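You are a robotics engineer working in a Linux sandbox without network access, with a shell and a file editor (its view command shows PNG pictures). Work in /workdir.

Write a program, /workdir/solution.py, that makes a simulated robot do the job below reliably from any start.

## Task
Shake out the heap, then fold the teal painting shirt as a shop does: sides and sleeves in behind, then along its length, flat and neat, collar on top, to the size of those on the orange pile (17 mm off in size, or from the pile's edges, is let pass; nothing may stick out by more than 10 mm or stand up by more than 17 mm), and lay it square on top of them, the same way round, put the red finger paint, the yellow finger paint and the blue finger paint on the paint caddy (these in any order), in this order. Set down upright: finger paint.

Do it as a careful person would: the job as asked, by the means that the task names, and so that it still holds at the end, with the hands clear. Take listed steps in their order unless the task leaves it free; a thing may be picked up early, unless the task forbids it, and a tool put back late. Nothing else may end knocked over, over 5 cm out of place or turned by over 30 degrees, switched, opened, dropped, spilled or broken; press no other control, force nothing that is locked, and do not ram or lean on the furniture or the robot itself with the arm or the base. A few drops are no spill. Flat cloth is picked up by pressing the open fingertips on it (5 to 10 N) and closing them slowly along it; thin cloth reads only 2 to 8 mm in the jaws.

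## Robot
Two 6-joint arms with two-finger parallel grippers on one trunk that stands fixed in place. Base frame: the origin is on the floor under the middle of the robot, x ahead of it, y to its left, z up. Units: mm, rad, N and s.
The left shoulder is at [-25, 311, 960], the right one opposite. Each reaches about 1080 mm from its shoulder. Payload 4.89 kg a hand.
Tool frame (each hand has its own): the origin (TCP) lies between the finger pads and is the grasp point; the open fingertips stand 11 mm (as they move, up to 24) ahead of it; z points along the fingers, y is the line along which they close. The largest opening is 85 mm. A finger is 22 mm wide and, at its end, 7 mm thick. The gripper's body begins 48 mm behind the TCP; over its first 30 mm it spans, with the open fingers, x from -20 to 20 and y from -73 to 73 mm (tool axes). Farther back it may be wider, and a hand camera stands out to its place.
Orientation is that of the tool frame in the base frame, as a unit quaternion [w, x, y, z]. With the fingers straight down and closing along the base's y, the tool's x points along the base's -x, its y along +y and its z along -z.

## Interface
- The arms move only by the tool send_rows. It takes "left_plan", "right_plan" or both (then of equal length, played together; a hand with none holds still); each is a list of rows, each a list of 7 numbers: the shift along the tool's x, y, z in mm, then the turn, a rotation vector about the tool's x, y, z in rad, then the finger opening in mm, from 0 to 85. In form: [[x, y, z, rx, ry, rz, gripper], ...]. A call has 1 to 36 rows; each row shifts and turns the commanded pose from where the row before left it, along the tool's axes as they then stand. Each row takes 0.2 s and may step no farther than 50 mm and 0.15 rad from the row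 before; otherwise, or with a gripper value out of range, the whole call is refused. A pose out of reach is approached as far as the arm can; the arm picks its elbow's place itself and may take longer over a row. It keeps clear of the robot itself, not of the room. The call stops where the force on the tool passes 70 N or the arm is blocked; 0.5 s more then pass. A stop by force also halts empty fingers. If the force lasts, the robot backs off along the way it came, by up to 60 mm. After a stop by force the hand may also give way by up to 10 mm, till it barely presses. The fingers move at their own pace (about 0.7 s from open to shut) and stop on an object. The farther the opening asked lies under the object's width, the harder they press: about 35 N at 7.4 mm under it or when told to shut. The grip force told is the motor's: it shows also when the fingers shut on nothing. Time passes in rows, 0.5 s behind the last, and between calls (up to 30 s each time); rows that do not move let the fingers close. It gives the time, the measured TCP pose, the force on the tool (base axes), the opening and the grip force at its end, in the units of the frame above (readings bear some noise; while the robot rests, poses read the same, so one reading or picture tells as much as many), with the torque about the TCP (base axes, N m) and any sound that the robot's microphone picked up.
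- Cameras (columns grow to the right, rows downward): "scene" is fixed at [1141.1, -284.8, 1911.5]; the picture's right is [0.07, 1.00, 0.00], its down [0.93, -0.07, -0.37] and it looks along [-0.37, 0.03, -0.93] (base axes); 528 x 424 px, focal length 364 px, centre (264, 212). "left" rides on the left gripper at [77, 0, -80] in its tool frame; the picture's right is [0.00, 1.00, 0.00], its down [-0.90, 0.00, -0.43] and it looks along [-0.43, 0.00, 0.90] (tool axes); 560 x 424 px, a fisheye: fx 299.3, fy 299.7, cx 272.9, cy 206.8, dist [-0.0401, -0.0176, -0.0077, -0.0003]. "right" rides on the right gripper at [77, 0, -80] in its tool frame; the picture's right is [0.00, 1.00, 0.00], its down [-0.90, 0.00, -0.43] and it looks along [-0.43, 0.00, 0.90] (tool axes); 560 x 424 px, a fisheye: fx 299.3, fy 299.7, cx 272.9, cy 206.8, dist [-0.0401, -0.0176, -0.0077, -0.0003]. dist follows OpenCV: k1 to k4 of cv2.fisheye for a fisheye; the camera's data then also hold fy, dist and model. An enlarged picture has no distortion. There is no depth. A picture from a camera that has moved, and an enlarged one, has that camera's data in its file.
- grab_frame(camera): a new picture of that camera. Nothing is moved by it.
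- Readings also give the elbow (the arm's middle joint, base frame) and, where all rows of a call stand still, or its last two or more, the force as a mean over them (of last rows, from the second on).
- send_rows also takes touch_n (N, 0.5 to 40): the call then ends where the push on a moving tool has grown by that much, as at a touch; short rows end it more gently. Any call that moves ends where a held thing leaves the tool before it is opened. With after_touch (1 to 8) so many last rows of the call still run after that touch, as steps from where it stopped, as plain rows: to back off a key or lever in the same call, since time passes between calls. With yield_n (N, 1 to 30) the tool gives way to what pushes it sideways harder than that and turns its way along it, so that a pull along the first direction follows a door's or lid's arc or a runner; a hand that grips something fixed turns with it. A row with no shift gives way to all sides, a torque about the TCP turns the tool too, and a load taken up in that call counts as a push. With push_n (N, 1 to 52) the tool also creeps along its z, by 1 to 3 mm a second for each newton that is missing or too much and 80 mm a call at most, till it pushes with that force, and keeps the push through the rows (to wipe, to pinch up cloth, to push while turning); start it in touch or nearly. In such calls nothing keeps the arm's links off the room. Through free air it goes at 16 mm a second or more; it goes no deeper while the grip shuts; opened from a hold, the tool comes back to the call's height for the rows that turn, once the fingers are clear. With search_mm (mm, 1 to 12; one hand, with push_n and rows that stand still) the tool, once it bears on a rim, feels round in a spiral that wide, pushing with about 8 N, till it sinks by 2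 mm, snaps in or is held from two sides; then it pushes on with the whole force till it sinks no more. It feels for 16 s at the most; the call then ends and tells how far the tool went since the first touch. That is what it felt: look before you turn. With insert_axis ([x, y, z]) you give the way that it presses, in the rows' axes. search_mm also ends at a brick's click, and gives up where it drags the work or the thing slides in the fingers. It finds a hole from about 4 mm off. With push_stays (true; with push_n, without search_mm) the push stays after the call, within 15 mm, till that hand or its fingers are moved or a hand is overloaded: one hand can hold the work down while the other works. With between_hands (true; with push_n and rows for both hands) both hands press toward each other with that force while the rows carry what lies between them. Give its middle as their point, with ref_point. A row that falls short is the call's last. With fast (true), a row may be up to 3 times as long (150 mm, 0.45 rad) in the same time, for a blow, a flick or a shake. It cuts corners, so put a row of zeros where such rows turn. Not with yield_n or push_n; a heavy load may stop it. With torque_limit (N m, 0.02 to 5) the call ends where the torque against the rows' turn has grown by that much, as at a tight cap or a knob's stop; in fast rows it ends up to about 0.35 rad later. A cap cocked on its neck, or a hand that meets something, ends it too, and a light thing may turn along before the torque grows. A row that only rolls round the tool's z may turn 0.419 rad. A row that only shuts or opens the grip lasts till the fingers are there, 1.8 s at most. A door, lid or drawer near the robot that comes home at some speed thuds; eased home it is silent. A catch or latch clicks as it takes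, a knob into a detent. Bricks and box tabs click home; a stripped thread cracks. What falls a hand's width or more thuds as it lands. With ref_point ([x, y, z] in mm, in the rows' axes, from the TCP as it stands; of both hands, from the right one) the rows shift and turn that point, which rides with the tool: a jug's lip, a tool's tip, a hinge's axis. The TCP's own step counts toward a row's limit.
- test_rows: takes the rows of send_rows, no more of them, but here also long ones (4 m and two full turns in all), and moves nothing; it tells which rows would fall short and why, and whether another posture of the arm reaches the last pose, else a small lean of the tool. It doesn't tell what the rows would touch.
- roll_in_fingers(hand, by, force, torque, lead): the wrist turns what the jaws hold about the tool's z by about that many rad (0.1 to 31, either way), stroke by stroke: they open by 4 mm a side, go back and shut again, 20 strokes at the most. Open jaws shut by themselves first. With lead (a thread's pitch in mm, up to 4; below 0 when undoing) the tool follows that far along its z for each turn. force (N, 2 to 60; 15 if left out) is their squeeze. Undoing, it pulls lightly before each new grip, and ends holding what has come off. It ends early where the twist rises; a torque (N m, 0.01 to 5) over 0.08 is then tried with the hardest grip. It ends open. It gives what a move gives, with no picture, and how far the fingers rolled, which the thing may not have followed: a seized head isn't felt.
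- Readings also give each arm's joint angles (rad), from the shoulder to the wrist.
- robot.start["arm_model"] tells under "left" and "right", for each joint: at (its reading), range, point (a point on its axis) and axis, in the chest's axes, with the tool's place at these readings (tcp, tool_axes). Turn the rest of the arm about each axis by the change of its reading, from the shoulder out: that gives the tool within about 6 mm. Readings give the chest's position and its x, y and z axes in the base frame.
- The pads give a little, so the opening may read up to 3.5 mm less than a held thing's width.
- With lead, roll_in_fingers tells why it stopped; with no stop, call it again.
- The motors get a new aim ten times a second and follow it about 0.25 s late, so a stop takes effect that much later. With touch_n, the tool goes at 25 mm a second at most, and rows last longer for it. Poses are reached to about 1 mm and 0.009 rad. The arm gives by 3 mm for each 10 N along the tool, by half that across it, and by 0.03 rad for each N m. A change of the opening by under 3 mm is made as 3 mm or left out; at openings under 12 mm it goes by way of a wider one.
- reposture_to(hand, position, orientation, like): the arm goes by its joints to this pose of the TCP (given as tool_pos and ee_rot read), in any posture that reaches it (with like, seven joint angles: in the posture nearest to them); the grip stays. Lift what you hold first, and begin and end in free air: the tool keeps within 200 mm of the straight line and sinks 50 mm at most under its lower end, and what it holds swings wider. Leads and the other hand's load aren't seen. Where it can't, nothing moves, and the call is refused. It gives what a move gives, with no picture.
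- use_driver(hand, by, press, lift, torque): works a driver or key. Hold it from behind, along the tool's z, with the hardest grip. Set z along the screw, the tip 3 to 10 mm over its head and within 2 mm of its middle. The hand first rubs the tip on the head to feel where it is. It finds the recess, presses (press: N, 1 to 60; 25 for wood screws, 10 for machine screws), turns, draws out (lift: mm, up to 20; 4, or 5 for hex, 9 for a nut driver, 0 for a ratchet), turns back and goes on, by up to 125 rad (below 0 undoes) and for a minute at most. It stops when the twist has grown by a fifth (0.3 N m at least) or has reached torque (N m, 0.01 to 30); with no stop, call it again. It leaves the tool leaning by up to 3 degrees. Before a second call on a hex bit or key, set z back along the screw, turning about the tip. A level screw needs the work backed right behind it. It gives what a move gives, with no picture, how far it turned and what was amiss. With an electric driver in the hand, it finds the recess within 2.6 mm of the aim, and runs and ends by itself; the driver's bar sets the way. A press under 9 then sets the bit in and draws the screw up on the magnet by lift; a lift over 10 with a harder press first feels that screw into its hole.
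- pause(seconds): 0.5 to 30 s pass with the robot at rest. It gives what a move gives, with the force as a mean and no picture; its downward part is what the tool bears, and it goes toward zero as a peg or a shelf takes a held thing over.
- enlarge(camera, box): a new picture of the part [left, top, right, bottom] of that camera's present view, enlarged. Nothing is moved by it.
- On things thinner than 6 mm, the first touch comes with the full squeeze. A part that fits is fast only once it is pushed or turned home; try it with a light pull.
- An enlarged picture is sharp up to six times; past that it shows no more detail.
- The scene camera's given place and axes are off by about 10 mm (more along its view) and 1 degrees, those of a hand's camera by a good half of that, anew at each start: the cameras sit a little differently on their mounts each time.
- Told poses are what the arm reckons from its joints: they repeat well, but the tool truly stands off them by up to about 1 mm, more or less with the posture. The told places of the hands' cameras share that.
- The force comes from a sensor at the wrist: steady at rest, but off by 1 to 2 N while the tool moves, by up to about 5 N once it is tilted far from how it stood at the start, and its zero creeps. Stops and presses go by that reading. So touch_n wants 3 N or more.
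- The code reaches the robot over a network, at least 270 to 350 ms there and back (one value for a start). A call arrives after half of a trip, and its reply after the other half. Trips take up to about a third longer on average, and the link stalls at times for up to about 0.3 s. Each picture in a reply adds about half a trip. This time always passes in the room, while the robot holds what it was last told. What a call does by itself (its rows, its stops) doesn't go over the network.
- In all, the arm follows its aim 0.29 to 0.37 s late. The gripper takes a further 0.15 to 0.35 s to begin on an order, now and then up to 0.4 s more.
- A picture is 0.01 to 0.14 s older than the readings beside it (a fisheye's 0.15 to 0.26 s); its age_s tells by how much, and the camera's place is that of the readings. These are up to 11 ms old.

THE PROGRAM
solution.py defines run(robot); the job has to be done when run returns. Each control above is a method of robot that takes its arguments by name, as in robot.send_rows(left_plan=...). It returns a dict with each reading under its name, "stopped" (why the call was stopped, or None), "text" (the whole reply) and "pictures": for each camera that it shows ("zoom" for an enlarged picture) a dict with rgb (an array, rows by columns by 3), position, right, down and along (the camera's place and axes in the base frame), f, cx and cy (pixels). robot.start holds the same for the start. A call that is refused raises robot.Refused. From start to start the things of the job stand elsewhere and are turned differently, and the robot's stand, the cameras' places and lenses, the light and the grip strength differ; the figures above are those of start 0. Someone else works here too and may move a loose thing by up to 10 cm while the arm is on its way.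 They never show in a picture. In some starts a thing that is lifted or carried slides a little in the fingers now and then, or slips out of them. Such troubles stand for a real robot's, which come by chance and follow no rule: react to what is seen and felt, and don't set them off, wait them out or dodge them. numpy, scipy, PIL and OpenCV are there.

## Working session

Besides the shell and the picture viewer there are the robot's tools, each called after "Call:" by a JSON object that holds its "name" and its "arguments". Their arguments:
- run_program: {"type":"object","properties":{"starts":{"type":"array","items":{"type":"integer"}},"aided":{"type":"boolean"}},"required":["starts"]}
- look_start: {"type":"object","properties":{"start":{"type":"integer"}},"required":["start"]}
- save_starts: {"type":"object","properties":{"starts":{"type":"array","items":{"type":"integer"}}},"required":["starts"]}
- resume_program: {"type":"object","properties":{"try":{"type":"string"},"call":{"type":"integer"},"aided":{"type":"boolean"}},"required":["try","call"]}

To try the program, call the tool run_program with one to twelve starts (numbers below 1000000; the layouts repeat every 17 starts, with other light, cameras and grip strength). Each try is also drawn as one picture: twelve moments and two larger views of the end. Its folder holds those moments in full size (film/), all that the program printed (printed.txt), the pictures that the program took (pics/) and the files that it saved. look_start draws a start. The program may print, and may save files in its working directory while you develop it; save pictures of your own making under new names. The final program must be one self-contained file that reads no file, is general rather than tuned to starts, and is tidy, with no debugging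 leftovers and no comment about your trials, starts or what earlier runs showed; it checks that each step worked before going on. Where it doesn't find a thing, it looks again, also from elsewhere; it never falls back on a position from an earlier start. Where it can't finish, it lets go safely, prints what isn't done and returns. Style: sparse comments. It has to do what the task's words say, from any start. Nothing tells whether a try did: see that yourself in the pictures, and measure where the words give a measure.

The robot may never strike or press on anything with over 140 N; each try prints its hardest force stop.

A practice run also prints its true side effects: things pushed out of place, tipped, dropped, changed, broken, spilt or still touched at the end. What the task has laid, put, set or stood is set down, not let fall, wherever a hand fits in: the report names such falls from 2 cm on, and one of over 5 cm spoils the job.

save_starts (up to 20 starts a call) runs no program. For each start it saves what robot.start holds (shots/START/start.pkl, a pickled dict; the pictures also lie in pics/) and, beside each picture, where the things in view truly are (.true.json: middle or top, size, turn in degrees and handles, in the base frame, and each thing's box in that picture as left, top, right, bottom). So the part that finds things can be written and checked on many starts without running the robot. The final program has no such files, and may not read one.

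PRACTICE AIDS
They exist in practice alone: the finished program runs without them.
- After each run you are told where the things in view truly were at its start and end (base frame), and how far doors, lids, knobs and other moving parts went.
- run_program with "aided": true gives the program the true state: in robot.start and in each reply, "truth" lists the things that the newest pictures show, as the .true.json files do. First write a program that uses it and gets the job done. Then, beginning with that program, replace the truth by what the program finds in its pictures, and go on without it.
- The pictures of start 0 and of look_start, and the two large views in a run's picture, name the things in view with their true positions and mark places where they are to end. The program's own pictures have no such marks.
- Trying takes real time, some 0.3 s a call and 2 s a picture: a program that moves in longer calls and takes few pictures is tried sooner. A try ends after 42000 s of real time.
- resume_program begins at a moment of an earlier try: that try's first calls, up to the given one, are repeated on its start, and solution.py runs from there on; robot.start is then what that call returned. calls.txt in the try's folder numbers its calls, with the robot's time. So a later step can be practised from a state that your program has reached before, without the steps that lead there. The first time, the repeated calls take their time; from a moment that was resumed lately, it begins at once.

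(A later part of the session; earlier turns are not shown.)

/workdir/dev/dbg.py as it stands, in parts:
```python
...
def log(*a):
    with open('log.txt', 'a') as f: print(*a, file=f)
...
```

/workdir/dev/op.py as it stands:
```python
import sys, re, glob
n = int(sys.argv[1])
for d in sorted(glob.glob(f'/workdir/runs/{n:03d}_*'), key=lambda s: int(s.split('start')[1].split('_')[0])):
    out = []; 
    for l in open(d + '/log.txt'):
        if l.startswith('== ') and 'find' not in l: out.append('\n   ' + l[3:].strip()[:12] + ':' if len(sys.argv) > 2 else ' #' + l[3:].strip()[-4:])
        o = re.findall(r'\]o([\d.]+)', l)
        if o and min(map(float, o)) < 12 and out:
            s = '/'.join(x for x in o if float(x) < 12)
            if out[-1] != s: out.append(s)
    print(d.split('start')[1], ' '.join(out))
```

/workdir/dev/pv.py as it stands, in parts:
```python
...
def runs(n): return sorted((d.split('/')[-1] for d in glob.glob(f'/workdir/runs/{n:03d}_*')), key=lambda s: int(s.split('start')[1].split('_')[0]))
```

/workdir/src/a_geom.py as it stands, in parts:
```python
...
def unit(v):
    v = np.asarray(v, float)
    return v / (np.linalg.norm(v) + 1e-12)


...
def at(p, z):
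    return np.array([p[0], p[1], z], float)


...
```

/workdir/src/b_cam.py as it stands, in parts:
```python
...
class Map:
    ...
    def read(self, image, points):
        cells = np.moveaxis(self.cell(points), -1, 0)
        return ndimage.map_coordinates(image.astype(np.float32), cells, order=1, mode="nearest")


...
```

```bash
cd /workdir; python3 dev/pk2.py 26; cat dev/pk2.py | head -60
```

```text
153 x -111..116 y -90..116 size 227x206 L [93, 98, 109, 115] R [-86, -89, -90, -85] top 820.0 h0 h1 n (79, 74, 808) (77, -64, 797) (95, 15, 786)
154 x -109..112 y -104..107 size 222x211 L [88, 95, 101, 107] R [-81, -88, -93, -103] top 826.0 h0 h1 n (75, 64, 805) (78, -29, 791) (95, -2, 783)
155 x -114..107 y -117..110 size 221x227 L [97, 98, 103, 110] R [-89, -100, -109, -117] top 820.0 h0 h1 n (78, 64, 808) (83, -47, 797) (93, -12, 787)
158 x -104..122 y -104..115 size 226x219 L [98, 115, 111, 109] R [-82, -95, -104, -100] top 819.0 h0 h1 n (89, 34, 796) (75, -85, 790) (107, 29, 788)
159 x -107..122 y -97..114 size 229x210 L [96, 105, 113, 112] R [-88, -93, -92, -96] top 817.0 h0 h1 n (79, 91, 805) (77, -66, 790) (104, 27, 783)
160 x -109..115 y -100..102 size 224x202 L [84, 87, 93, 101] R [-77, -85, -95, -99] top 824.0 h0 h1 n (52, 97, 798) (68, -26, 789) (102, -11, 783)
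161 x -108..117 y -90..118 size 225x207 L [98, 104, 112, 117] R [-85, -89, -89, -87] top 820.0 h0 h1 n (97, 110, 790) (101, -47, 791) (99, 25, 791)
162 x -109..120 y -110..116 size 229x226 L [86, 91, 101, 112] R [-92, -101, -105, -109] top 817.0 h0 h1 n (86, 95, 796) (96, -95, 790) (101, 22, 786)
164 x -112..110 y -102..112 size 222x214 L [87, 93, 101, 109] R [-80, -85, -90, -99] top 836.0 h0 h1 n (81, 92, 817) (84, -33, 800) (97, 14, 791)
166 x -105..124 y -105..122 size 230x227 L [93, 97, 109, 119] R [-77, -84, -94, -102] top 819.0 h0 h1 n (82, 102, 790) (90, -34, 790) (102, 17, 783)
169 x -118..97 y -111..94 size 215x205 L [85, 89, 93, 87] R [-75, -91, -105, -110] top 830.0 h0 h1 n (68, 41, 795) (62, -43, 789) (79, -18, 783)
exec(open('/workdir/dev/pv.py').read())
n = int(sys.argv[1]); ims = []; sel = sys.argv[2].split(',') if len(sys.argv) > 2 and sys.argv[2] != '-' else None
for r in runs(n):
    if sel and r.split('start')[1] not in sel: continue
    E = load(r); es = [e for e in E if e['tag'] == 'end' and e['zoom']]
    if not es: continue
    e = es[-1]; T = teal(e); P = [t for x in E for t in (x['truth'] or []) if 'folded' in t['name'] and t['centre'][2] > 765][-1]
    c = at(P['centre'], 786); yaw = [v for k, v in P.items() if 'turn' in k or 'yaw' in k][0]; Rz = rz(rad(yaw + 90))
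    g = Map([0, 0], [150, 140], 0, 0.8); rgb = pic(e).sample(g.points @ Rz.T + c)
    m = ndimage.binary_fill_holes(blobs(opened(is_teal(rgb) | is_pale(rgb) & (hsv(rgb)[2] > .6) & hull(blobs(opened(is_teal(rgb), 2))[0]), 2))[0]); O = outline(m, g)
    X = [crossing(m, g, np.array([x, 0, 0.]), heading(np.pi / 2)) for x in (-85, -40, 10, 60)]
    C = (np.array(T['own_corners'] + [T['neck']]) - c) @ Rz
    print(r[9:], f"x {O[:,0].min():.0f}..{O[:,0].max():.0f} y {O[:,1].min():.0f}..{O[:,1].max():.0f} size {np.ptp(O[:,0]):.0f}x{np.ptp(O[:,1]):.0f} L", [x and round(x[1][1]) for x in X], 'R', [x and round(x[0][1]) for x in X], 'top', T['top_z'], 'h0 h1 n', *[(round(a), round(b), round(z + 786)) for a, b, z in C[[0, 1, 4]]])
    im = label(rgb[::-1, ::-1].copy(), f"{r[9:]} top {T['top_z']}"); d = ImageDraw.Draw(im)
    d.rectangle([*px(g, np.array([114.5, 94.5])), *px(g, np.array([-114.5, -94.5]))], outline='yellow')
    ims.append(im)
mont(ims, 4 if len(ims) > 10 else 5, '/workdir/pics/st.png', 1.0)
```

View /workdir/pics/st.png

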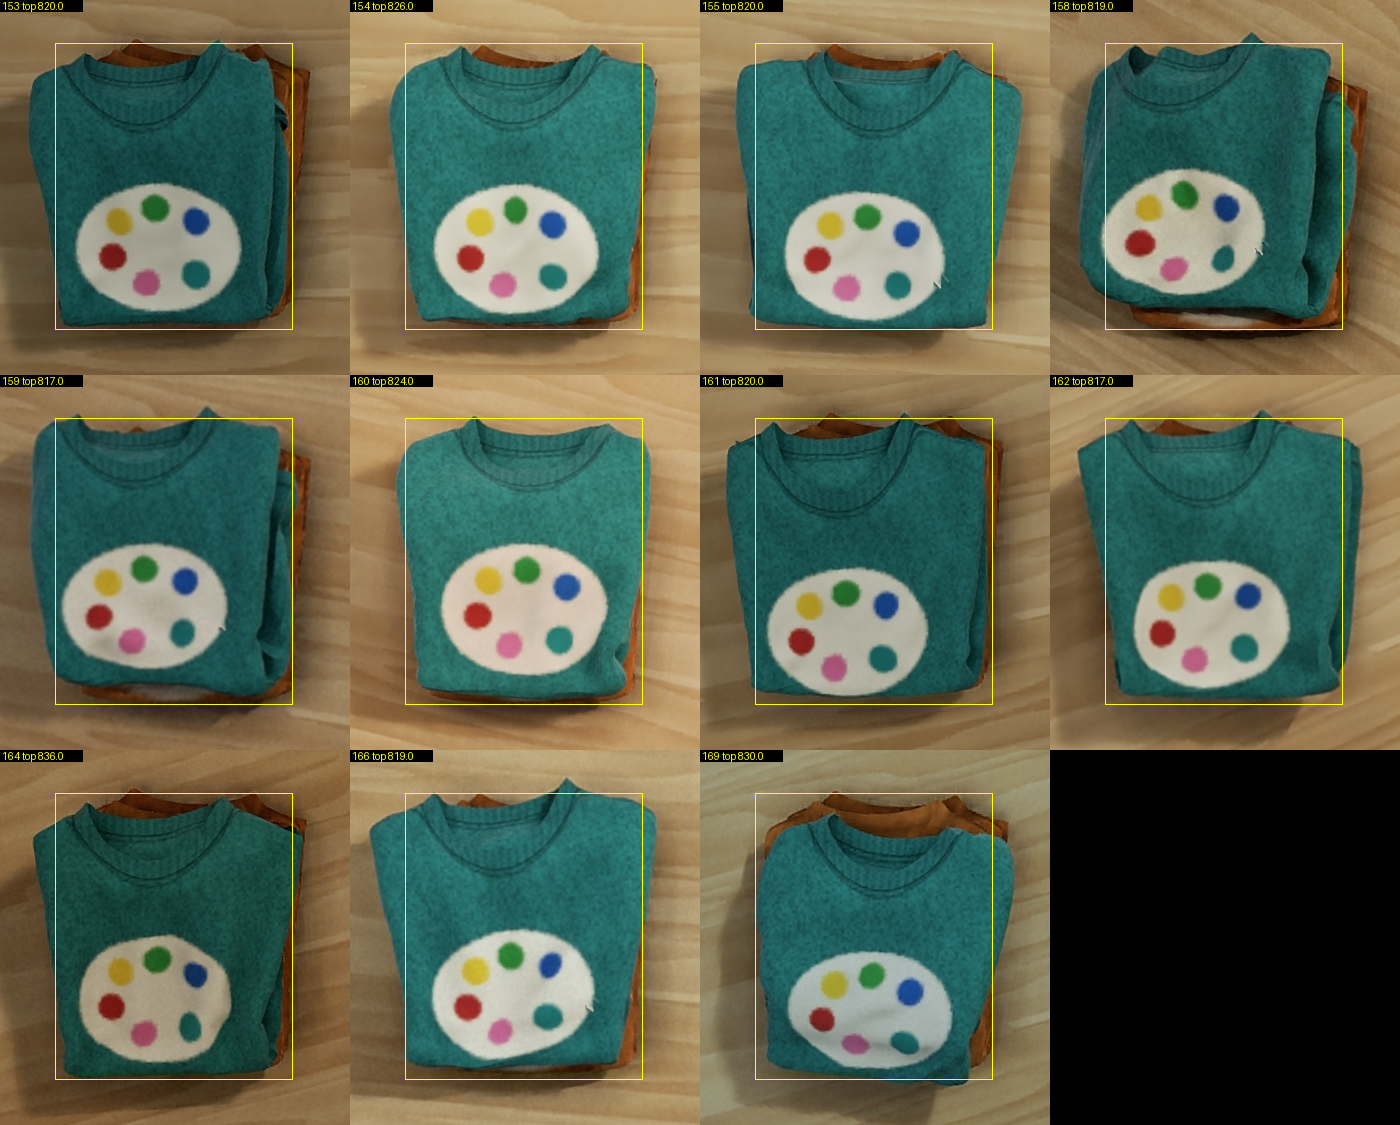

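```bash
cd /workdir; cat dev/la.py; python3 dev/la.py 26; python3 dev/op.py 26; cat dev/stages.py; cat dev/pv.py
```

```text
exec(open('/workdir/dev/pv.py').read())
import re
n = int(sys.argv[1])
for r in runs(n):
    E = load(r); es = [e for e in E if e['tag'] == 'fold_sides' and e['zoom']]; fs = [e for e in E if e['tag'] == 'fold_onto_pile' and e['zoom']]
    if not es or not fs: continue
    L = open(f'/workdir/runs/{r}/log.txt').read(); t = L[L.index('== fold_sides'):]
    S = [np.array(eval(x), float) for x in re.findall(r"', (\[[-\d, ]+\]), 'az'", t)[:2]]
    T = teal(es[0]); C = np.array(T['own_corners']); N = np.array(T['neck']); u = unit(at(S[1] - S[0], 0)); v = np.cross(u, UP)
    s = f"{r[9:]} lineA: neck {(S[0]-N)@v:.0f} along {(S[0]-N)@u:.0f} hem {[round((S[1]-c)@v) for c in C[:2]]} tips {[round((S[0]-c)@v) for c in C[2:]]} len {np.linalg.norm(S[1]-S[0]):.0f}"
    e = fs[0]; T = teal(e); C = np.array(T['own_corners'] + [T['neck']]); g = Map(C[4] + [0, -200, 0], [220, 300], 746); m = shirt_mask(pic(e), g)
    X = [crossing(m, g, at(C[4] + [0, -d, 0], 746), heading(0)) for d in (40, 110, 200, 290, 360)]
    edge = float(re.search(r'edge ([\d.]+)', L)[1])
    print(s, '| near', [round(x[0][0] - edge) for x in X], 'w', [round(x[1][0] - x[0][0]) for x in X], 'h0 h1 t2 t3 n', (C[:, 0] - X[1][0][0]).round().astype(int).tolist(), 'top', T['top_z'])
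153 lineA: neck 90 along 29 hem [-73, 245] tips [301, -103] len 190 | near [16, 19, 17, 14, 12] w [169, 167, 169, 169, 162] h0 h1 t2 t3 n [27, 82, 28, 111, 74] top 772.0
154 lineA: neck 88 along 26 hem [-68, 246] tips [284, -106] len 204 | near [5, 9, 11, 13, 14] w [182, 181, 178, 179, 183] h0 h1 t2 t3 n [33, 131, 50, 135, 86] top 769.0
155 lineA: neck 89 along 21 hem [-66, 242] tips [286, -112] len 229 | near [5, 9, 9, 11, 8] w [190, 187, 188, 189, 194] h0 h1 t2 t3 n [46, 162, 55, 139, 97] top 764.0
156 lineA: neck 91 along 25 hem [-69, 235] tips [303, -124] len 199 | near [12, 12, 13, 14, 29] w [162, 166, 168, 158, 121] h0 h1 t2 t3 n [39, 109, 22, 105, 108] top 781.0
158 lineA: neck 88 along 32 hem [-71, 231] tips [275, -123] len 190 | near [16, 18, 14, 13, 19] w [180, 177, 176, 171, 176] h0 h1 t2 t3 n [58, 123, 47, 138, 82] top 769.0
159 lineA: neck 89 along 26 hem [-68, 227] tips [288, -124] len 197 | near [6, 14, 18, 15, 16] w [176, 168, 165, 176, 181] h0 h1 t2 t3 n [18, 126, 41, 126, 68] top 775.0
160 lineA: neck 91 along 29 hem [-67, 249] tips [304, -125] len 188 | near [9, 15, 16, 16, 21] w [173, 168, 168, 168, 172] h0 h1 t2 t3 n [16, 119, 24, 115, 83] top 779.0
161 lineA: neck 87 along 31 hem [-73, 240] tips [268, -99] len 190 | near [9, 15, 22, 22, 18] w [180, 177, 174, 174, 181] h0 h1 t2 t3 n [22, 124, 49, 148, 63] top 779.0
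162 lineA: neck 91 along 25 hem [-74, 247] tips [274, -127] len 190 | near [13, 20, 17, 14, 14] w [184, 177, 177, 183, 181] h0 h1 t2 t3 n [31, 133, 53, 123, 69] top 779.0
164 lineA: neck 92 along 28 hem [-75, 235] tips [287, -104] len 194 | near [11, 15, 15, 14, 22] w [183, 178, 172, 166, 183] h0 h1 t2 t3 n [45, 143, 54, 130, 71] top 778.0
166 lineA: neck 90 along 28 hem [-71, 247] tips [291, -138] len 187 | near [9, 13, 13, 13, 16] w [175, 169, 168, 173, 175] h0 h1 t2 t3 n [13, 113, 27, 122, 76] top 778.0
169 lineA: neck 88 along 18 hem [-63, 244] tips [297, -111] len 223 | near [7, 10, 12, 8, 7] w [172, 169, 166, 173, 177] h0 h1 t2 t3 n [62, 110, 28, 118, 86] top 765.0
153  #rvey  #cuff 1.9 2.8  #cuff 3.1  #read 2.8/3.1  #over 5.6/3.7 2.8/3.7  #ides 3.7/3.7 3.1/3.7 3.7  #pile 6.8/5.9 6.5/4.7  #pick  #down  #addy  #pick  #down  #addy  #pick  #down  #addy
154  #rvey  #cuff 4.7 2.9  #cuff 3.2  #read 2.9/3.2  #over 2.9/5.8 2.5/3.2  #ides 4.0/3.6 3.6/3.6 3.6  #pile 6.8/6.1 6.1/5.0
155  #rvey  #cuff 5.7 2.9  #cuff 3.9  #read 2.3/3.9  #over 3.6/5.7 3.1/3.6  #ides 4.4/3.9 4.4/3.6 3.6  #pile 6.5/6.8 5.2/6.0
156  #rvey  #cuff 4.8 4.1  #cuff 3.3  #read 2.2/3.3  #over 3.7/5.9 3.7/3.7  #ides 4.1/5.9 1.5/3.7 3.7  #pile
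158  #rvey  #cuff 4.7 4.4  #cuff 3.6  #read 2.3/3.6  #over 5.2/7.3 4.4/3.6  #ides 3.9/3.6 3.6/3.1 3.1  #pile 5.2/7.3 4.7/5.2  #pick  #down  #addy  #pick
159  #rvey  #cuff 4.4 3.9  #cuff 3.9  #read 3.7/3.9  #over 3.7/3.7  #ides 3.2/3.9 3.2/3.2 3.2  #pile 6.0/7.1 4.8/6.4
160  #rvey  #cuff 3.2  #cuff 4.0  #read 3.2/4.0  #over 4.0/4.4 3.6/4.4  #ides 3.2/3.6 3.6  #pile 6.0/7.2 5.6/6.0
161  #rvey  #cuff 4.5 2.4  #cuff 3.5  #read 2.4/3.5  #over 4.5/5.1 4.0/4.8  #ides 3.5/3.5 3.5/2.9 1.9  #pile 6.4/7.2 4.8/6.1
162  #rvey  #cuff 4.3 4.0  #cuff 3.7  #read 4.0/3.7  #over 4.0/3.7 3.7/3.7  #ides 3.7/4.7 3.1/4.0 4.0  #pile 6.8/5.3 5.3/4.7
164  #rvey  #cuff 4.0 3.6  #cuff 4.0  #read 2.4/4.0  #over 5.2/5.2 4.0/4.8  #ides 4.0/4.0 4.0/3.6 3.6  #pile 6.0/6.8 5.2/6.0  #pick  #down  #addy  #pick  #pick  #down  #addy  #pick  #down  #addy
166  #rvey  #cuff 4.8 2.8  #cuff 3.5  #read 2.5/3.5  #over 3.5/4.5  #ides 4.0/3.5 3.5/3.5 3.5  #pile 6.5/4.8 5.2/4.5
169  #rvey  #cuff 3.6 3.1  #cuff 3.6  #read 3.1/3.6  #over 2.3/6.0 2.3 2.3/4.7  #ides 3.6/2.1 2.1 3.9 3.1/2.3 2.3  #pile 6.5/6.5 6.0/5.2
exec(open('/workdir/dev/pv.py').read())
n = int(sys.argv[1]); tags = sys.argv[2].split(','); sel = sys.argv[3].split(',') if len(sys.argv) > 3 else None
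ims = []
for tag in tags:
    for r in runs(n):
        s = r.split('start')[1]
        if sel and s not in sel: continue
        es = [e for e in load(r) if e['tag'] == tag and e['zoom']]
        if not es: continue
        e = es[0]; c = pic(e).on_plane([e['data']['rgb'].shape[1] / 2, e['data']['rgb'].shape[0] / 2], 744)
        a, g = top(e, c, [250, 310] if tag != 'end' else [190, 190], 744 if tag != 'end' else 785, 1.0 if tag != 'end' else 0.8); im = label(a, f'{s} {tag}'); d = ImageDraw.Draw(im); T = teal(e)
        if T:
            for k, p in enumerate(T['own_corners'] + [T['neck']]):
                x, y = px(g, np.array(p)); d.ellipse([x - 3, y - 3, x + 3, y + 3], fill='red'); d.text((x + 4, y), '0123n'[k], fill='white')
        ims.append(im)
mont(ims, 4, '/workdir/pics/st.png', float(sys.argv[4]) if len(sys.argv) > 4 else 0.7)
"""Helpers to look at the pictures of dev runs."""
import pickle, sys, numpy as np, glob
from PIL import Image, ImageDraw
exec(''.join(open(f).read() for f in sorted(glob.glob('/workdir/src/[a-d]_*.py'))))
def load(run): return pickle.load(open(f'/workdir/runs/{run}/pics.pkl', 'rb'))
def pic(e): return Picture(e['data'], e['cam'], e['mounts'])
def teal(e):
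    for t in e['truth'] or []:
        if 'teal' in t['name']: return t
def top(e, centre, half, z=744, step=1.0):
    g = Map(centre, half, z, step); return pic(e).sample(g.points)[::-1, ::-1].copy(), g
def px(g, p):
    c = g.cell(p); return (g.shape[1] - 1 - c[..., 1], g.shape[0] - 1 - c[..., 0])
def label(a, t):
    i = Image.fromarray(a) if isinstance(a, np.ndarray) else a; d = ImageDraw.Draw(i); d.rectangle([0, 0, 6 * len(t) + 4, 11], fill=0); d.text((2, 0), t, fill=(255, 255, 0)); return i
def mont(ims, cols, out, scale=1.0):
    w = max(i.width for i in ims); h = max(i.height for i in ims); M = Image.new('RGB', (w * cols, h * -(-len(ims) // cols)))
    for k, i in enumerate(ims): M.paste(i, (k % cols * w, k // cols * h))
    M.resize((int(M.width * scale), int(M.height * scale)), Image.LANCZOS).save(out)
def runs(n): return sorted((d.split('/')[-1] for d in glob.glob(f'/workdir/runs/{n:03d}_*')), key=lambda s: int(s.split('start')[1].split('_')[0]))
```

```bash
cd /workdir; python3 dev/stages.py 26 fold_onto_pile; cp pics/st.png pics/st1.png; python3 dev/stages.py 26 fold_sides; cp pics/st.png pics/st2.png
```

```text
(no output)
```

View /workdir/pics/st1.png

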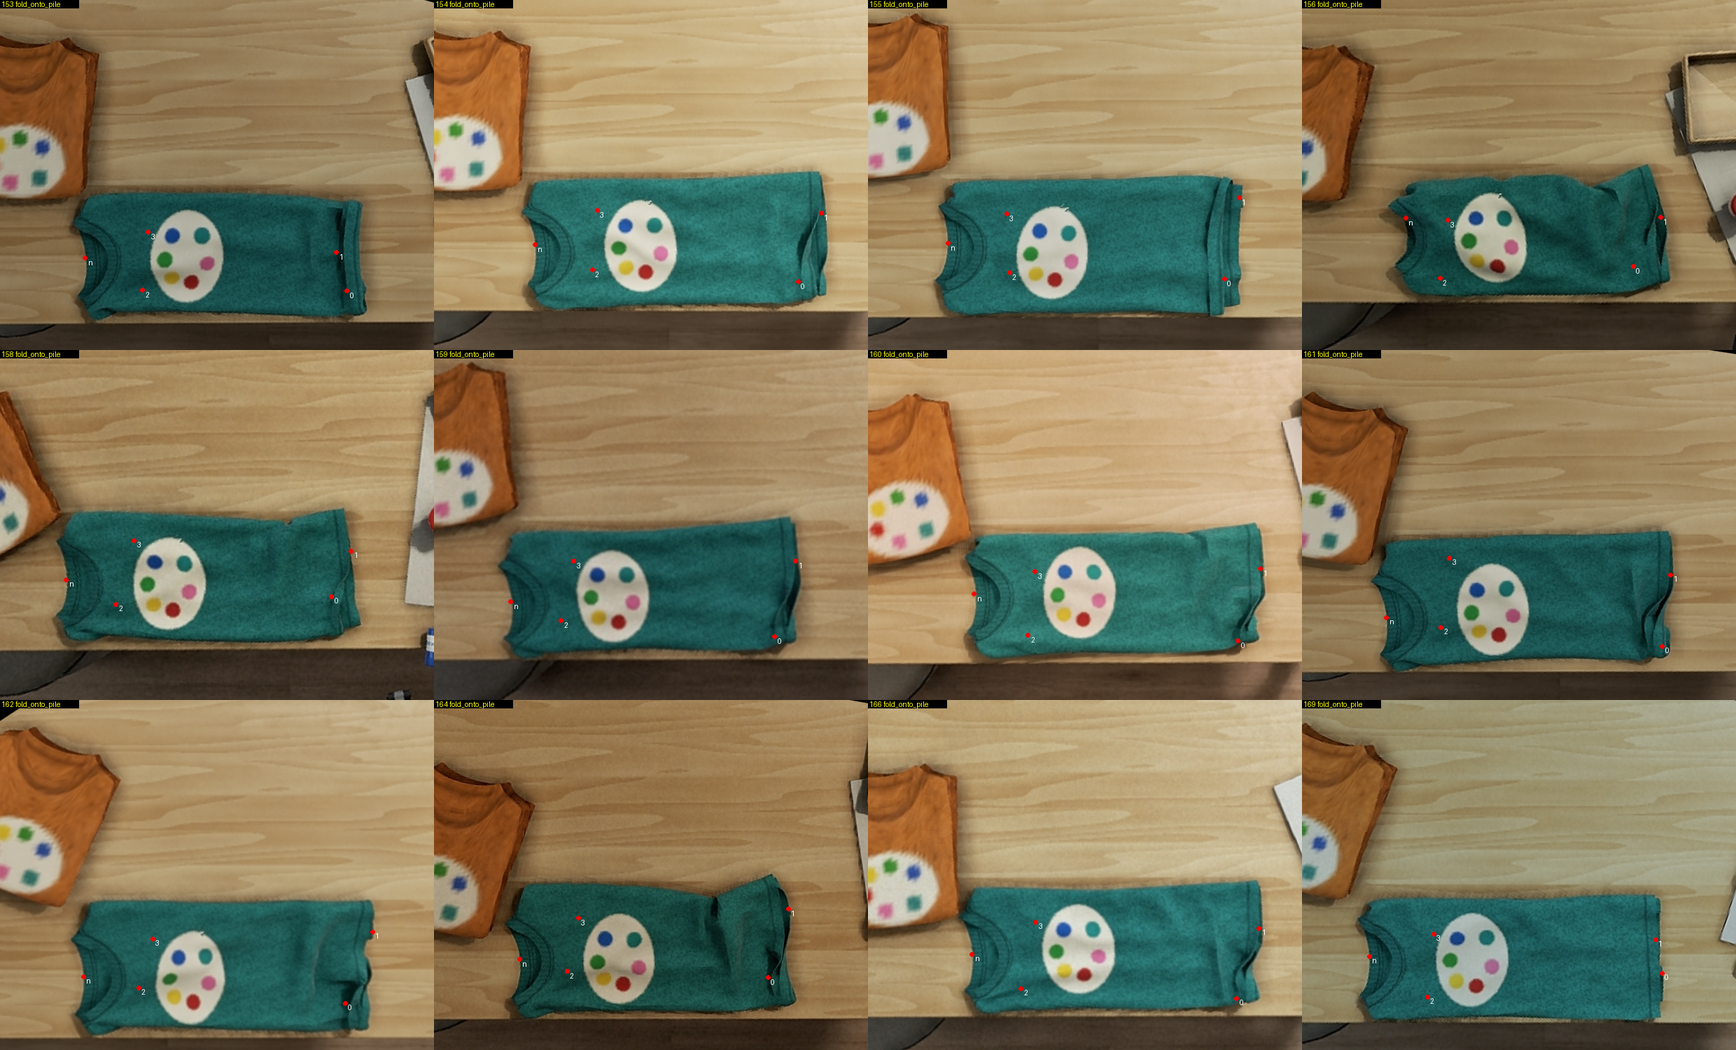

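View /workdir/pics/st2.png

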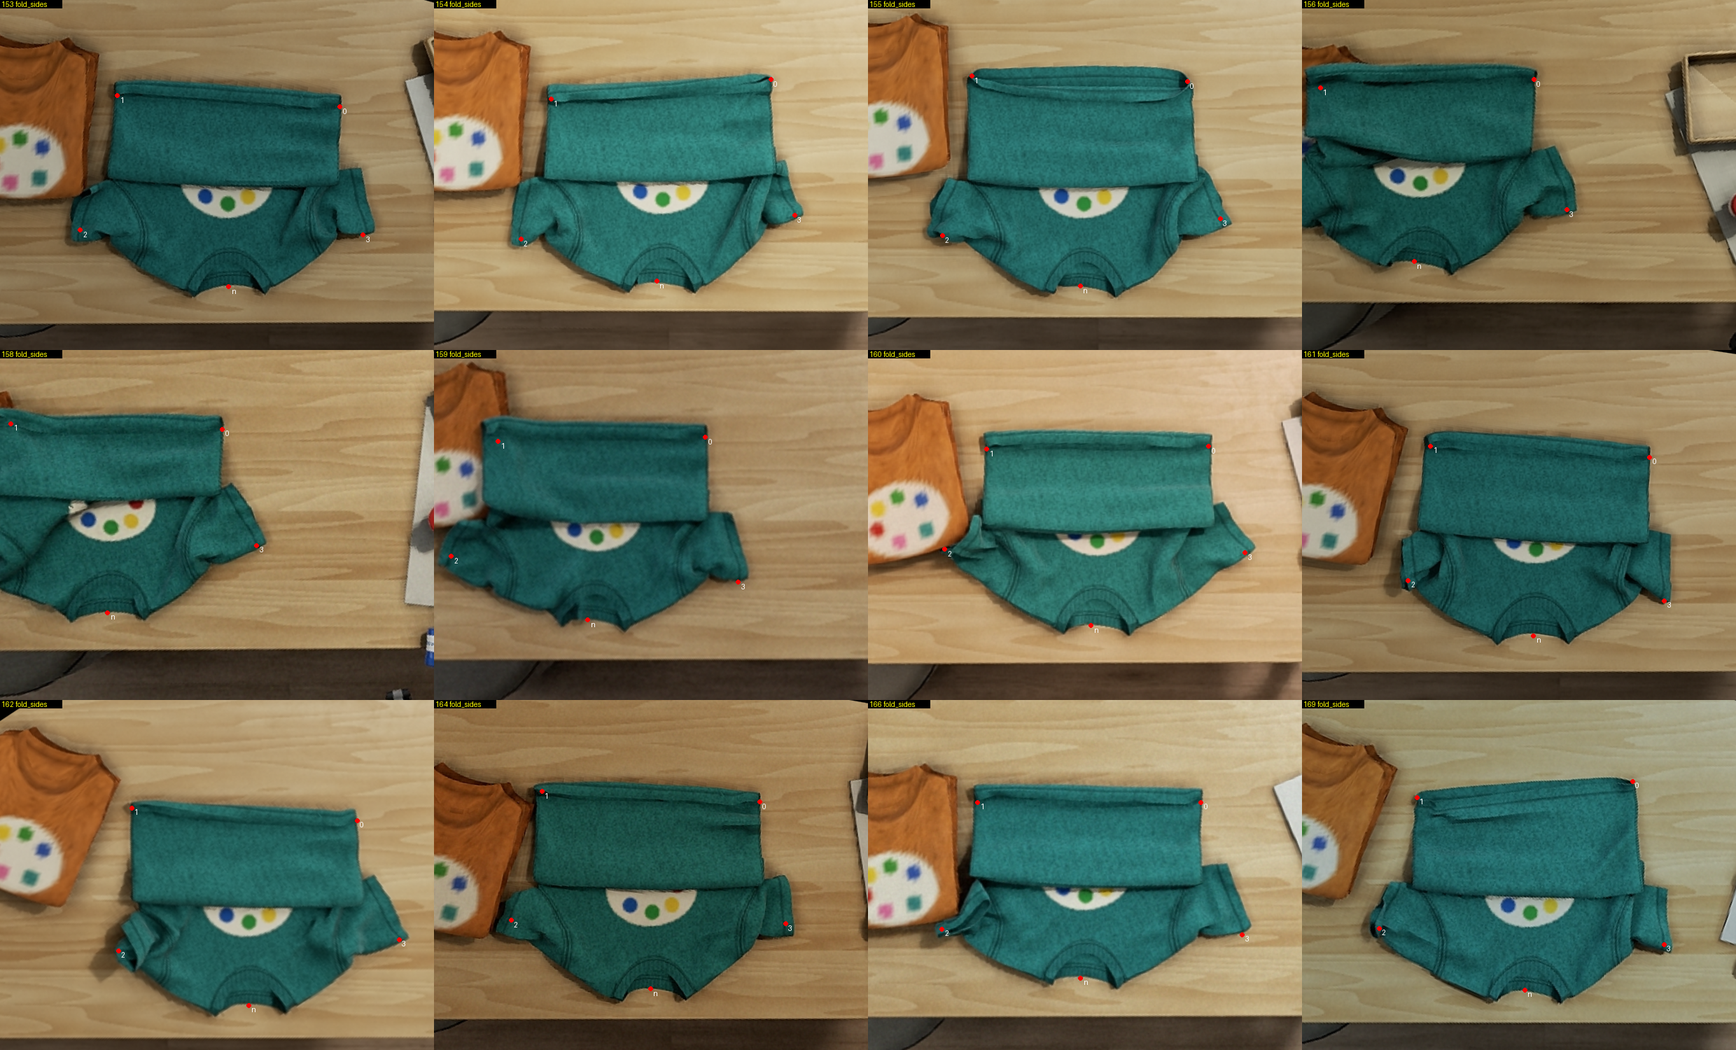

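```bash
cd /workdir; cat > dev/fl.py <<'E'
exec(open('/workdir/dev/pv.py').read())
import re
for n in sys.argv[1].split(','):
  for r in runs(int(n)):
    L = open(f'/workdir/runs/{r}/log.txt').read()
    t = L[L.index('== fold_onto_pile'):] if '== fold_onto_pile' in L else L
    t = t.split('pots')[0]
    sp = re.findall(r"'az', (-?\d+), 'tilt', (\d+)", t)[:2]
    out = []
    for m in re.finditer(r" T((?:\[[-\d,]+\]){5})", t):
        C = np.array(eval(m[1].replace('][', '],[')), float)
        v = unit(at(C[3] - C[2], 0))
        out.append(f"{np.linalg.norm((C[3]-C[2])[:2]):.0f}/{np.linalg.norm((C[1]-C[0])[:2]):.0f}")
    print(r, sp, re.findall(r'ahead.*', t), out)
E
python3 dev/fl.py 22,23,26; cat dev/e14.py | head -70; ls runs | tr '\n' ' ' | tail -c 900
```

```text
022_start104 [] [] ['89/105']
023_start104 [] [] ['89/105']
026_start153 [] [] []
026_start154 [] [] []
026_start155 [] [] []
026_start156 [] [] []
026_start158 [] [] []
026_start159 [] [] []
026_start160 [] [] []
026_start161 [] [] []
026_start162 [] [] []
026_start164 [] [] []
026_start166 [] [] []
026_start169 [] [] []
def pinch_strip(s, inset, opening):
    mask, grid = s.look_at_shirt(); centre = grid.place(middle(mask))
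    sides = [side_of(mask, grid, centre, heading(sign * np.pi / 2), -150, 150) for sign in (1, -1)]
    u = unit(sides[0][1] - sides[1][1]); v = np.cross(u, UP)
    centre += (((outline(mask, grid) - centre) @ u).max() - 231) * u
    a, b = crossing(mask, grid, centre, v)
    s.pinch_both([a + (inset + 3) * v, b - inset * v], azimuth(u) + rad([-90, 90]), opening, 4.8, TABLE)
    return u
def shots(s, tag, c, half=170, hands=False):
    TAG[0] = tag; s.rig.close_up(s.overview, np.array([c + half * np.array([x, y, z]) for x in (-.5, .5) for y in (-1, 1) for z in (-.7, .7)]))
    if hands: [s.rig.picture(h) for h in HANDS]
class Bar:
    def __init__(b, hands, az):
        b.hands = hands; T = rz(az); held = {h: (p + 20 * R[:, 2], R) for h, (p, R) in hands.rig.told.items()}
        b.middle = np.mean([P for P, _ in held.values()], 0); b.local = {h: (T.T @ (P - b.middle), T.T @ R) for h, (P, R) in held.items()}
        b.start = np.array([*b.middle, az, 0, 0, 0, 0])
    def pose(b, key, hand):
        az, pitch, splay, wider = key[3:7]; T = rz(az) @ turn([0, -pitch, 0]); P, R = b.local[hand]
        R = T @ turn([-splay * SIDE[hand], 0, 0]) @ R
        return key[:3] + rz(az) @ (P + [0, SIDE[hand] * wider / 2, 0]) - 20 * R[:, 2], R
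    def carry(b, keys, calm=1):
        rows = [a + (c - a) * u for a, c in zip(keys, keys[1:]) for u in np.arange(1, c[-1] + 1) / c[-1]]
        rows = np.array([keys[0]] * (calm - 1) + rows + [keys[-1]] * (calm - 1)); paths = b.hands.paths()
        for path in paths:
            for i in range(len(rows) - calm + 1): path.add(*b.pose(rows[i:i + calm].mean(0), path.hand))
        return paths
INSET, OPENING, SPLAY, WIDER = 34, 54, 0.0, 3
def run(robot):
    s = restore(robot); rig = s.rig
    try:
        stereo(s, 'strip3d', np.array([s.edge + 110, s.right - 210, 750]), 'right', 330); s.clear_view()
        az = azimuth(pinch_strip(s, INSET, OPENING)); bar = Bar(s.hands, az); m = bar.middle; u = heading(s.facing)
        def key(p, az, rows, pitch=0.0): return np.array([*p, az, pitch, SPLAY, WIDER, rows])
        def over(x, height, rows, pitch): return key(s.pile + x * u + (8 + height) * UP, s.facing, rows, pitch)
        pitch, ahead = next((p, x) for x in range(112, 0, -4) for p in (0.3, 0.5, 0.7, 0.9, 1.1, 1.3) if min(spare(h, *bar.pose(over(x, 228, 0, p), h)) for h in HANDS) > 2)
        log('pitch', pitch, ahead)
        keys = [bar.start, key(m + [0, 10, 60], az, 2), key(m + [0, 40, 220], az, 5), key(m + [40, 150, 300], 0.4, 9, 0.15), over(ahead - 15, 250, 9, pitch), over(ahead, 228, 2, pitch)]
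        s.go(*(p.wait(2) for p in bar.carry(keys, 4))); shots(s, 'hang', s.pile + 118 * u + 130 * UP)
        end = -112 + 0.84 * (OPENING / 2 - 7)
        keys = [keys[-1], over(ahead - 8, 205, 1, pitch), over(-10, 110, 6, max(0.7, pitch)), over(end + 23, 40, 4, 1.0), over(end, 14, 3, 1.0)]
        s.go(*bar.carry(keys)); s.release(s.hands.paths(), 20, -34 * u + 18 * UP)
        TAG[0] = 'end'; s.look(s.pile, 200)
        stereo(s, 'packet3d', s.pile + 30 * UP)
    except Trouble as e: log('TROUBLE', e); TAG[0] = 'trouble'; rig.picture('scene')
    finally: dump()
start57 016_start58 016_start59 016_start61 016_start62 016_start65 017_start68 017_start69 017_start70 017_start71 017_start72 017_start73 017_start74 017_start75 017_start76 017_start78 017_start79 017_start82 018_start85 018_start86 018_start87 018_start88 018_start89 018_start90 018_start91 018_start92 018_start93 018_start95 018_start96 018_start99 019_start0 020_start102 020_start103 020_start104 020_start105 020_start106 020_start107 020_start108 020_start109 020_start110 020_start112 020_start113 020_start116 021_start104 022_start104 023_start104 024_start136 024_start137 024_start139 024_start141 024_start142 024_start143 024_start144 024_start147 024_start148 024_start149 024_start150 024_start152 025_start141 025_start143 026_start153 026_start154 026_start155 026_start156 026_start158 026_start159 026_start160 026_start161 026_start162 026_start164 026_start166 026_start169 
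```

```bash
cd /workdir; cat runs/023*/log.txt | cut -c1-220; sed -n '/== fold_onto_pile/,/pots/p' runs/026_start155/log.txt | cut -c1-220;  sed -n '/== fold_onto_pile/,/pots/p' runs/026_start166/log.txt | cut -c1-220
```

```text
1 grab r1 t=None  T[649,-287,742][743,-334,742][653,-17,748][740,1,745][704,80,744] 0.5 771
3 send r3 t=157.7 |r[611,-153,976]F[1,-1,1]o85.3
5 send r1 t=160.1 |r[692,-135,994]F[0,0,0]o85.3
7 send r2 t=163.1 |r[632,-210,971]F[1,0,1]o85.3
9 send r2 t=166.7 |r[605,-93,970]F[0,-1,0]o85.3
11 send r3 t=171.4 |l[491,208,960]F[0,0,1]o13.6|r[522,-402,960]F[1,1,0]o85.3
  spots ('left', [650, -139, 744], 'az', 1, 'tilt', 20) ('right', [760, -137, 744], 'az', -179, 'tilt', 15)
13 send r3 t=176.1 |l[652,-138,805]F[0,1,0]o53.6|r[757,-138,807]F[1,0,-1]o54.5
14 send r11 t=178.4 |l[653,-138,766]F[-2,1,11]o54.5|r[757,-137,766]F[0,0,6]o54.8
15 send r11 t=179.8 |l[653,-138,766]F[-2,0,11]o54.5|r[757,-137,766]F[-1,0,8]o55.1
16 send r28 t=182.6 |l[653,-138,769]F[1,0,10]o29.9|r[758,-136,769]F[0,2,9]o29.9 T[650,-278,742][742,-322,742][653,-26,747][740,-8,745][702,70,743] 0.48 772
17 send r85 t=188.5 |l[653,-139,770]F[0,0,9]o8.1|r[758,-137,770]F[0,0,10]o7.2 T[647,-270,742][741,-313,742][655,-35,746][743,-20,745][707,59,742] 0.44 775
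pitch 1.1 96
18 send r89 t=195.9 |l[982,235,1018]F[0,2,0]o6.1|r[992,127,1019]F[2,-2,2]o6.1 T[1032,254,847][1030,134,825][1008,199,875][1032,155,876][1048,183,817] 0.12 1023
19 enla r3 t=None  T[1034,254,847][1031,134,825][1009,199,875][1033,155,876][1049,184,817] 0.12 1023
20 send r48 t=200.2 |l[792,218,807]F[1,1,1]o6.1|r[804,111,807]F[2,-1,2]o6.1 T[966,255,797][987,119,786][946,195,807][967,153,808][1015,186,784] 0.29 821
21 send r29 t=205.6 |l[492,208,960]F[0,0,0]o20.0|r[521,-402,960]F[0,0,0]o20.0 T[968,255,795][987,119,785][948,196,807][968,153,807][1015,185,784] 0.29 820
23 send r3 t=209.2 |l[875,178,947]F[0,1,1]o84.7
25 send r2 t=211.6 |l[926,172,950]F[0,0,0]o84.7
27 send r2 t=214.6 |l[872,155,946]F[1,0,1]o84.7
29 send r3 t=218.2 |l[878,201,946]F[1,0,0]o84.7
== fold_onto_pile
  spots ('left', [636, -129, 744], 'az', 1, 'tilt', 20) ('right', [754, -127, 744], 'az', -179, 'tilt', 15)
== fold_onto_pile
  spots ('left', [693, -89, 744], 'az', 1, 'tilt', 25) ('right', [791, -88, 744], 'az', -179, 'tilt', 25)
```

```bash
cd /workdir; sed -i "s/t = t.split('pots')\[0\]/t = t.split('\\\\npots')[0]/" dev/fl.py; python3 dev/fl.py 26; sed -n '/== fold_onto_pile/,/^pots/p' runs/026_start155/log.txt | cut -c1-220 | head -10;  sed -n '/== fold_onto_pile/,/^pots/p' runs/026_start166/log.txt | cut -c1-220 | head -10
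```

```text
026_start153 [('-1', '25'), ('-196', '15')] ['ahead 108 pitch 0.5'] ['85/58', '85/59', '63/142', '63/142', '62/138']
026_start154 [('1', '25'), ('-179', '25')] ['ahead 72 pitch 1.1'] ['85/104', '86/104', '36/94', '36/95', '30/93']
026_start155 [('1', '20'), ('-179', '15')] ['ahead 96 pitch 1.1'] ['85/118', '85/117', '18/118', '18/117', '21/111']
026_start156 [] [] []
026_start158 [('-37', '55'), ('-207', '0')] ['ahead 108 pitch 0.3'] ['96/71', '98/66', '99/66', '23/109', '23/110', '24/120']
026_start159 [('-14', '45'), ('-204', '0')] ['ahead 108 pitch 0.7'] ['87/111', '87/109', '32/148', '32/149', '41/157']
026_start160 [('1', '25'), ('-179', '15')] ['ahead 72 pitch 1.1'] ['95/110', '98/114', '66/122', '66/122', '59/124']
026_start161 [('2', '25'), ('-193', '15')] ['ahead 108 pitch 0.5'] ['100/103', '100/103', '99/101', '64/153', '65/153', '62/157']
026_start162 [('-1', '25'), ('-196', '15')] ['ahead 108 pitch 0.9'] ['75/106', '76/112', '26/152', '25/151', '6/190']
026_start164 [('-2', '25'), ('-202', '15')] ['ahead 108 pitch 0.5'] ['81/97', '82/95', '43/105', '42/105', '39/125']
026_start166 [('1', '25'), ('-179', '25')] ['ahead 80 pitch 1.1'] ['97/104', '98/106', '98/108', '34/134', '34/132', '34/136']
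026_start169 [('0', '25'), ('-180', '25')] ['ahead 32 pitch 1.1'] ['90/49', '91/48', '91/48', '68/79', '67/79', '57/85']
== fold_onto_pile
  spots ('left', [636, -129, 744], 'az', 1, 'tilt', 20) ('right', [754, -127, 744], 'az', -179, 'tilt', 15)
61 send r4 t=165.5 |l[636,-128,807]F[0,-1,-1]o54.1|r[749,-127,805]F[0,1,0]o54.3
62 send r28 t=167.8 |l[637,-128,766]F[-1,0,5]o54.3|r[748,-127,765]F[0,0,6]o54.9
63 send r31 t=169.3 |l[637,-129,766]F[-2,0,7]o54.9|r[748,-127,765]F[-2,0,10]o55.1
64 send r85 t=172.8 |l[637,-129,769]F[2,-2,6]o29.1|r[749,-127,768]F[1,0,10]o29.6 T[645,-303,742][761,-323,742][656,-17,741][741,-14,745][699,70,742] 0.5 768
65 send r80 t=175.6 |l[637,-129,770]F[-1,0,7]o6.5|r[750,-127,769]F[0,-1,12]o6.8 T[643,-293,743][758,-314,742][655,-27,741][740,-22,745][695,59,742] 0.48 771
66 send r232 t=183.9 |l[975,238,1030]F[-1,-2,-4]o5.2|r[984,126,1027]F[-1,0,0]o6.0 T[1008,252,838][1023,135,826][1009,180,878][1022,168,876][1035,174,839] 0.12 1032
67 grab r11 t=None  T[1009,251,838][1023,135,826][1010,180,878][1023,167,876][1035,174,839] 0.12 1032
  ahead 96 pitch 1.1
== fold_onto_pile
  spots ('left', [693, -89, 744], 'az', 1, 'tilt', 25) ('right', [791, -88, 744], 'az', -179, 'tilt', 25)
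59 send r3 t=158.2 |l[692,-92,808]F[0,1,0]o53.5|r[793,-90,806]F[0,1,0]o54.5
60 send r25 t=160.6 |l[694,-93,767]F[-1,2,6]o54.0|r[792,-90,767]F[1,1,10]o54.8 T[670,-257,742][769,-290,742][683,50,741][778,29,745][732,120,742] 0.47 778
61 send r24 t=162.0 |l[694,-93,767]F[-1,2,8]o54.0|r[792,-90,767]F[0,1,10]o54.8
62 send r78 t=166.8 |l[693,-93,770]F[2,0,7]o29.2|r[793,-90,770]F[-2,1,11]o29.2 T[669,-247,742][770,-278,742][682,40,741][778,19,745][731,109,742] 0.45 778
63 send r51 t=169.6 |l[693,-93,770]F[0,2,9]o6.5|r[793,-90,770]F[0,1,11]o4.8 T[667,-236,742][770,-269,742][681,32,741][777,11,745][730,100,742] 0.43 780
64 send r125 t=177.0 |l[920,288,1026]F[1,0,2]o5.2|r[933,187,1025]F[1,-1,0]o4.5 T[970,339,846][958,206,830][953,249,853][970,219,889][981,255,833] 0.11 1028
65 grab r5 t=None  T[970,339,846][959,207,830][954,249,853][971,220,889][982,255,833] 0.11 1028
  ahead 80 pitch 1.1
```

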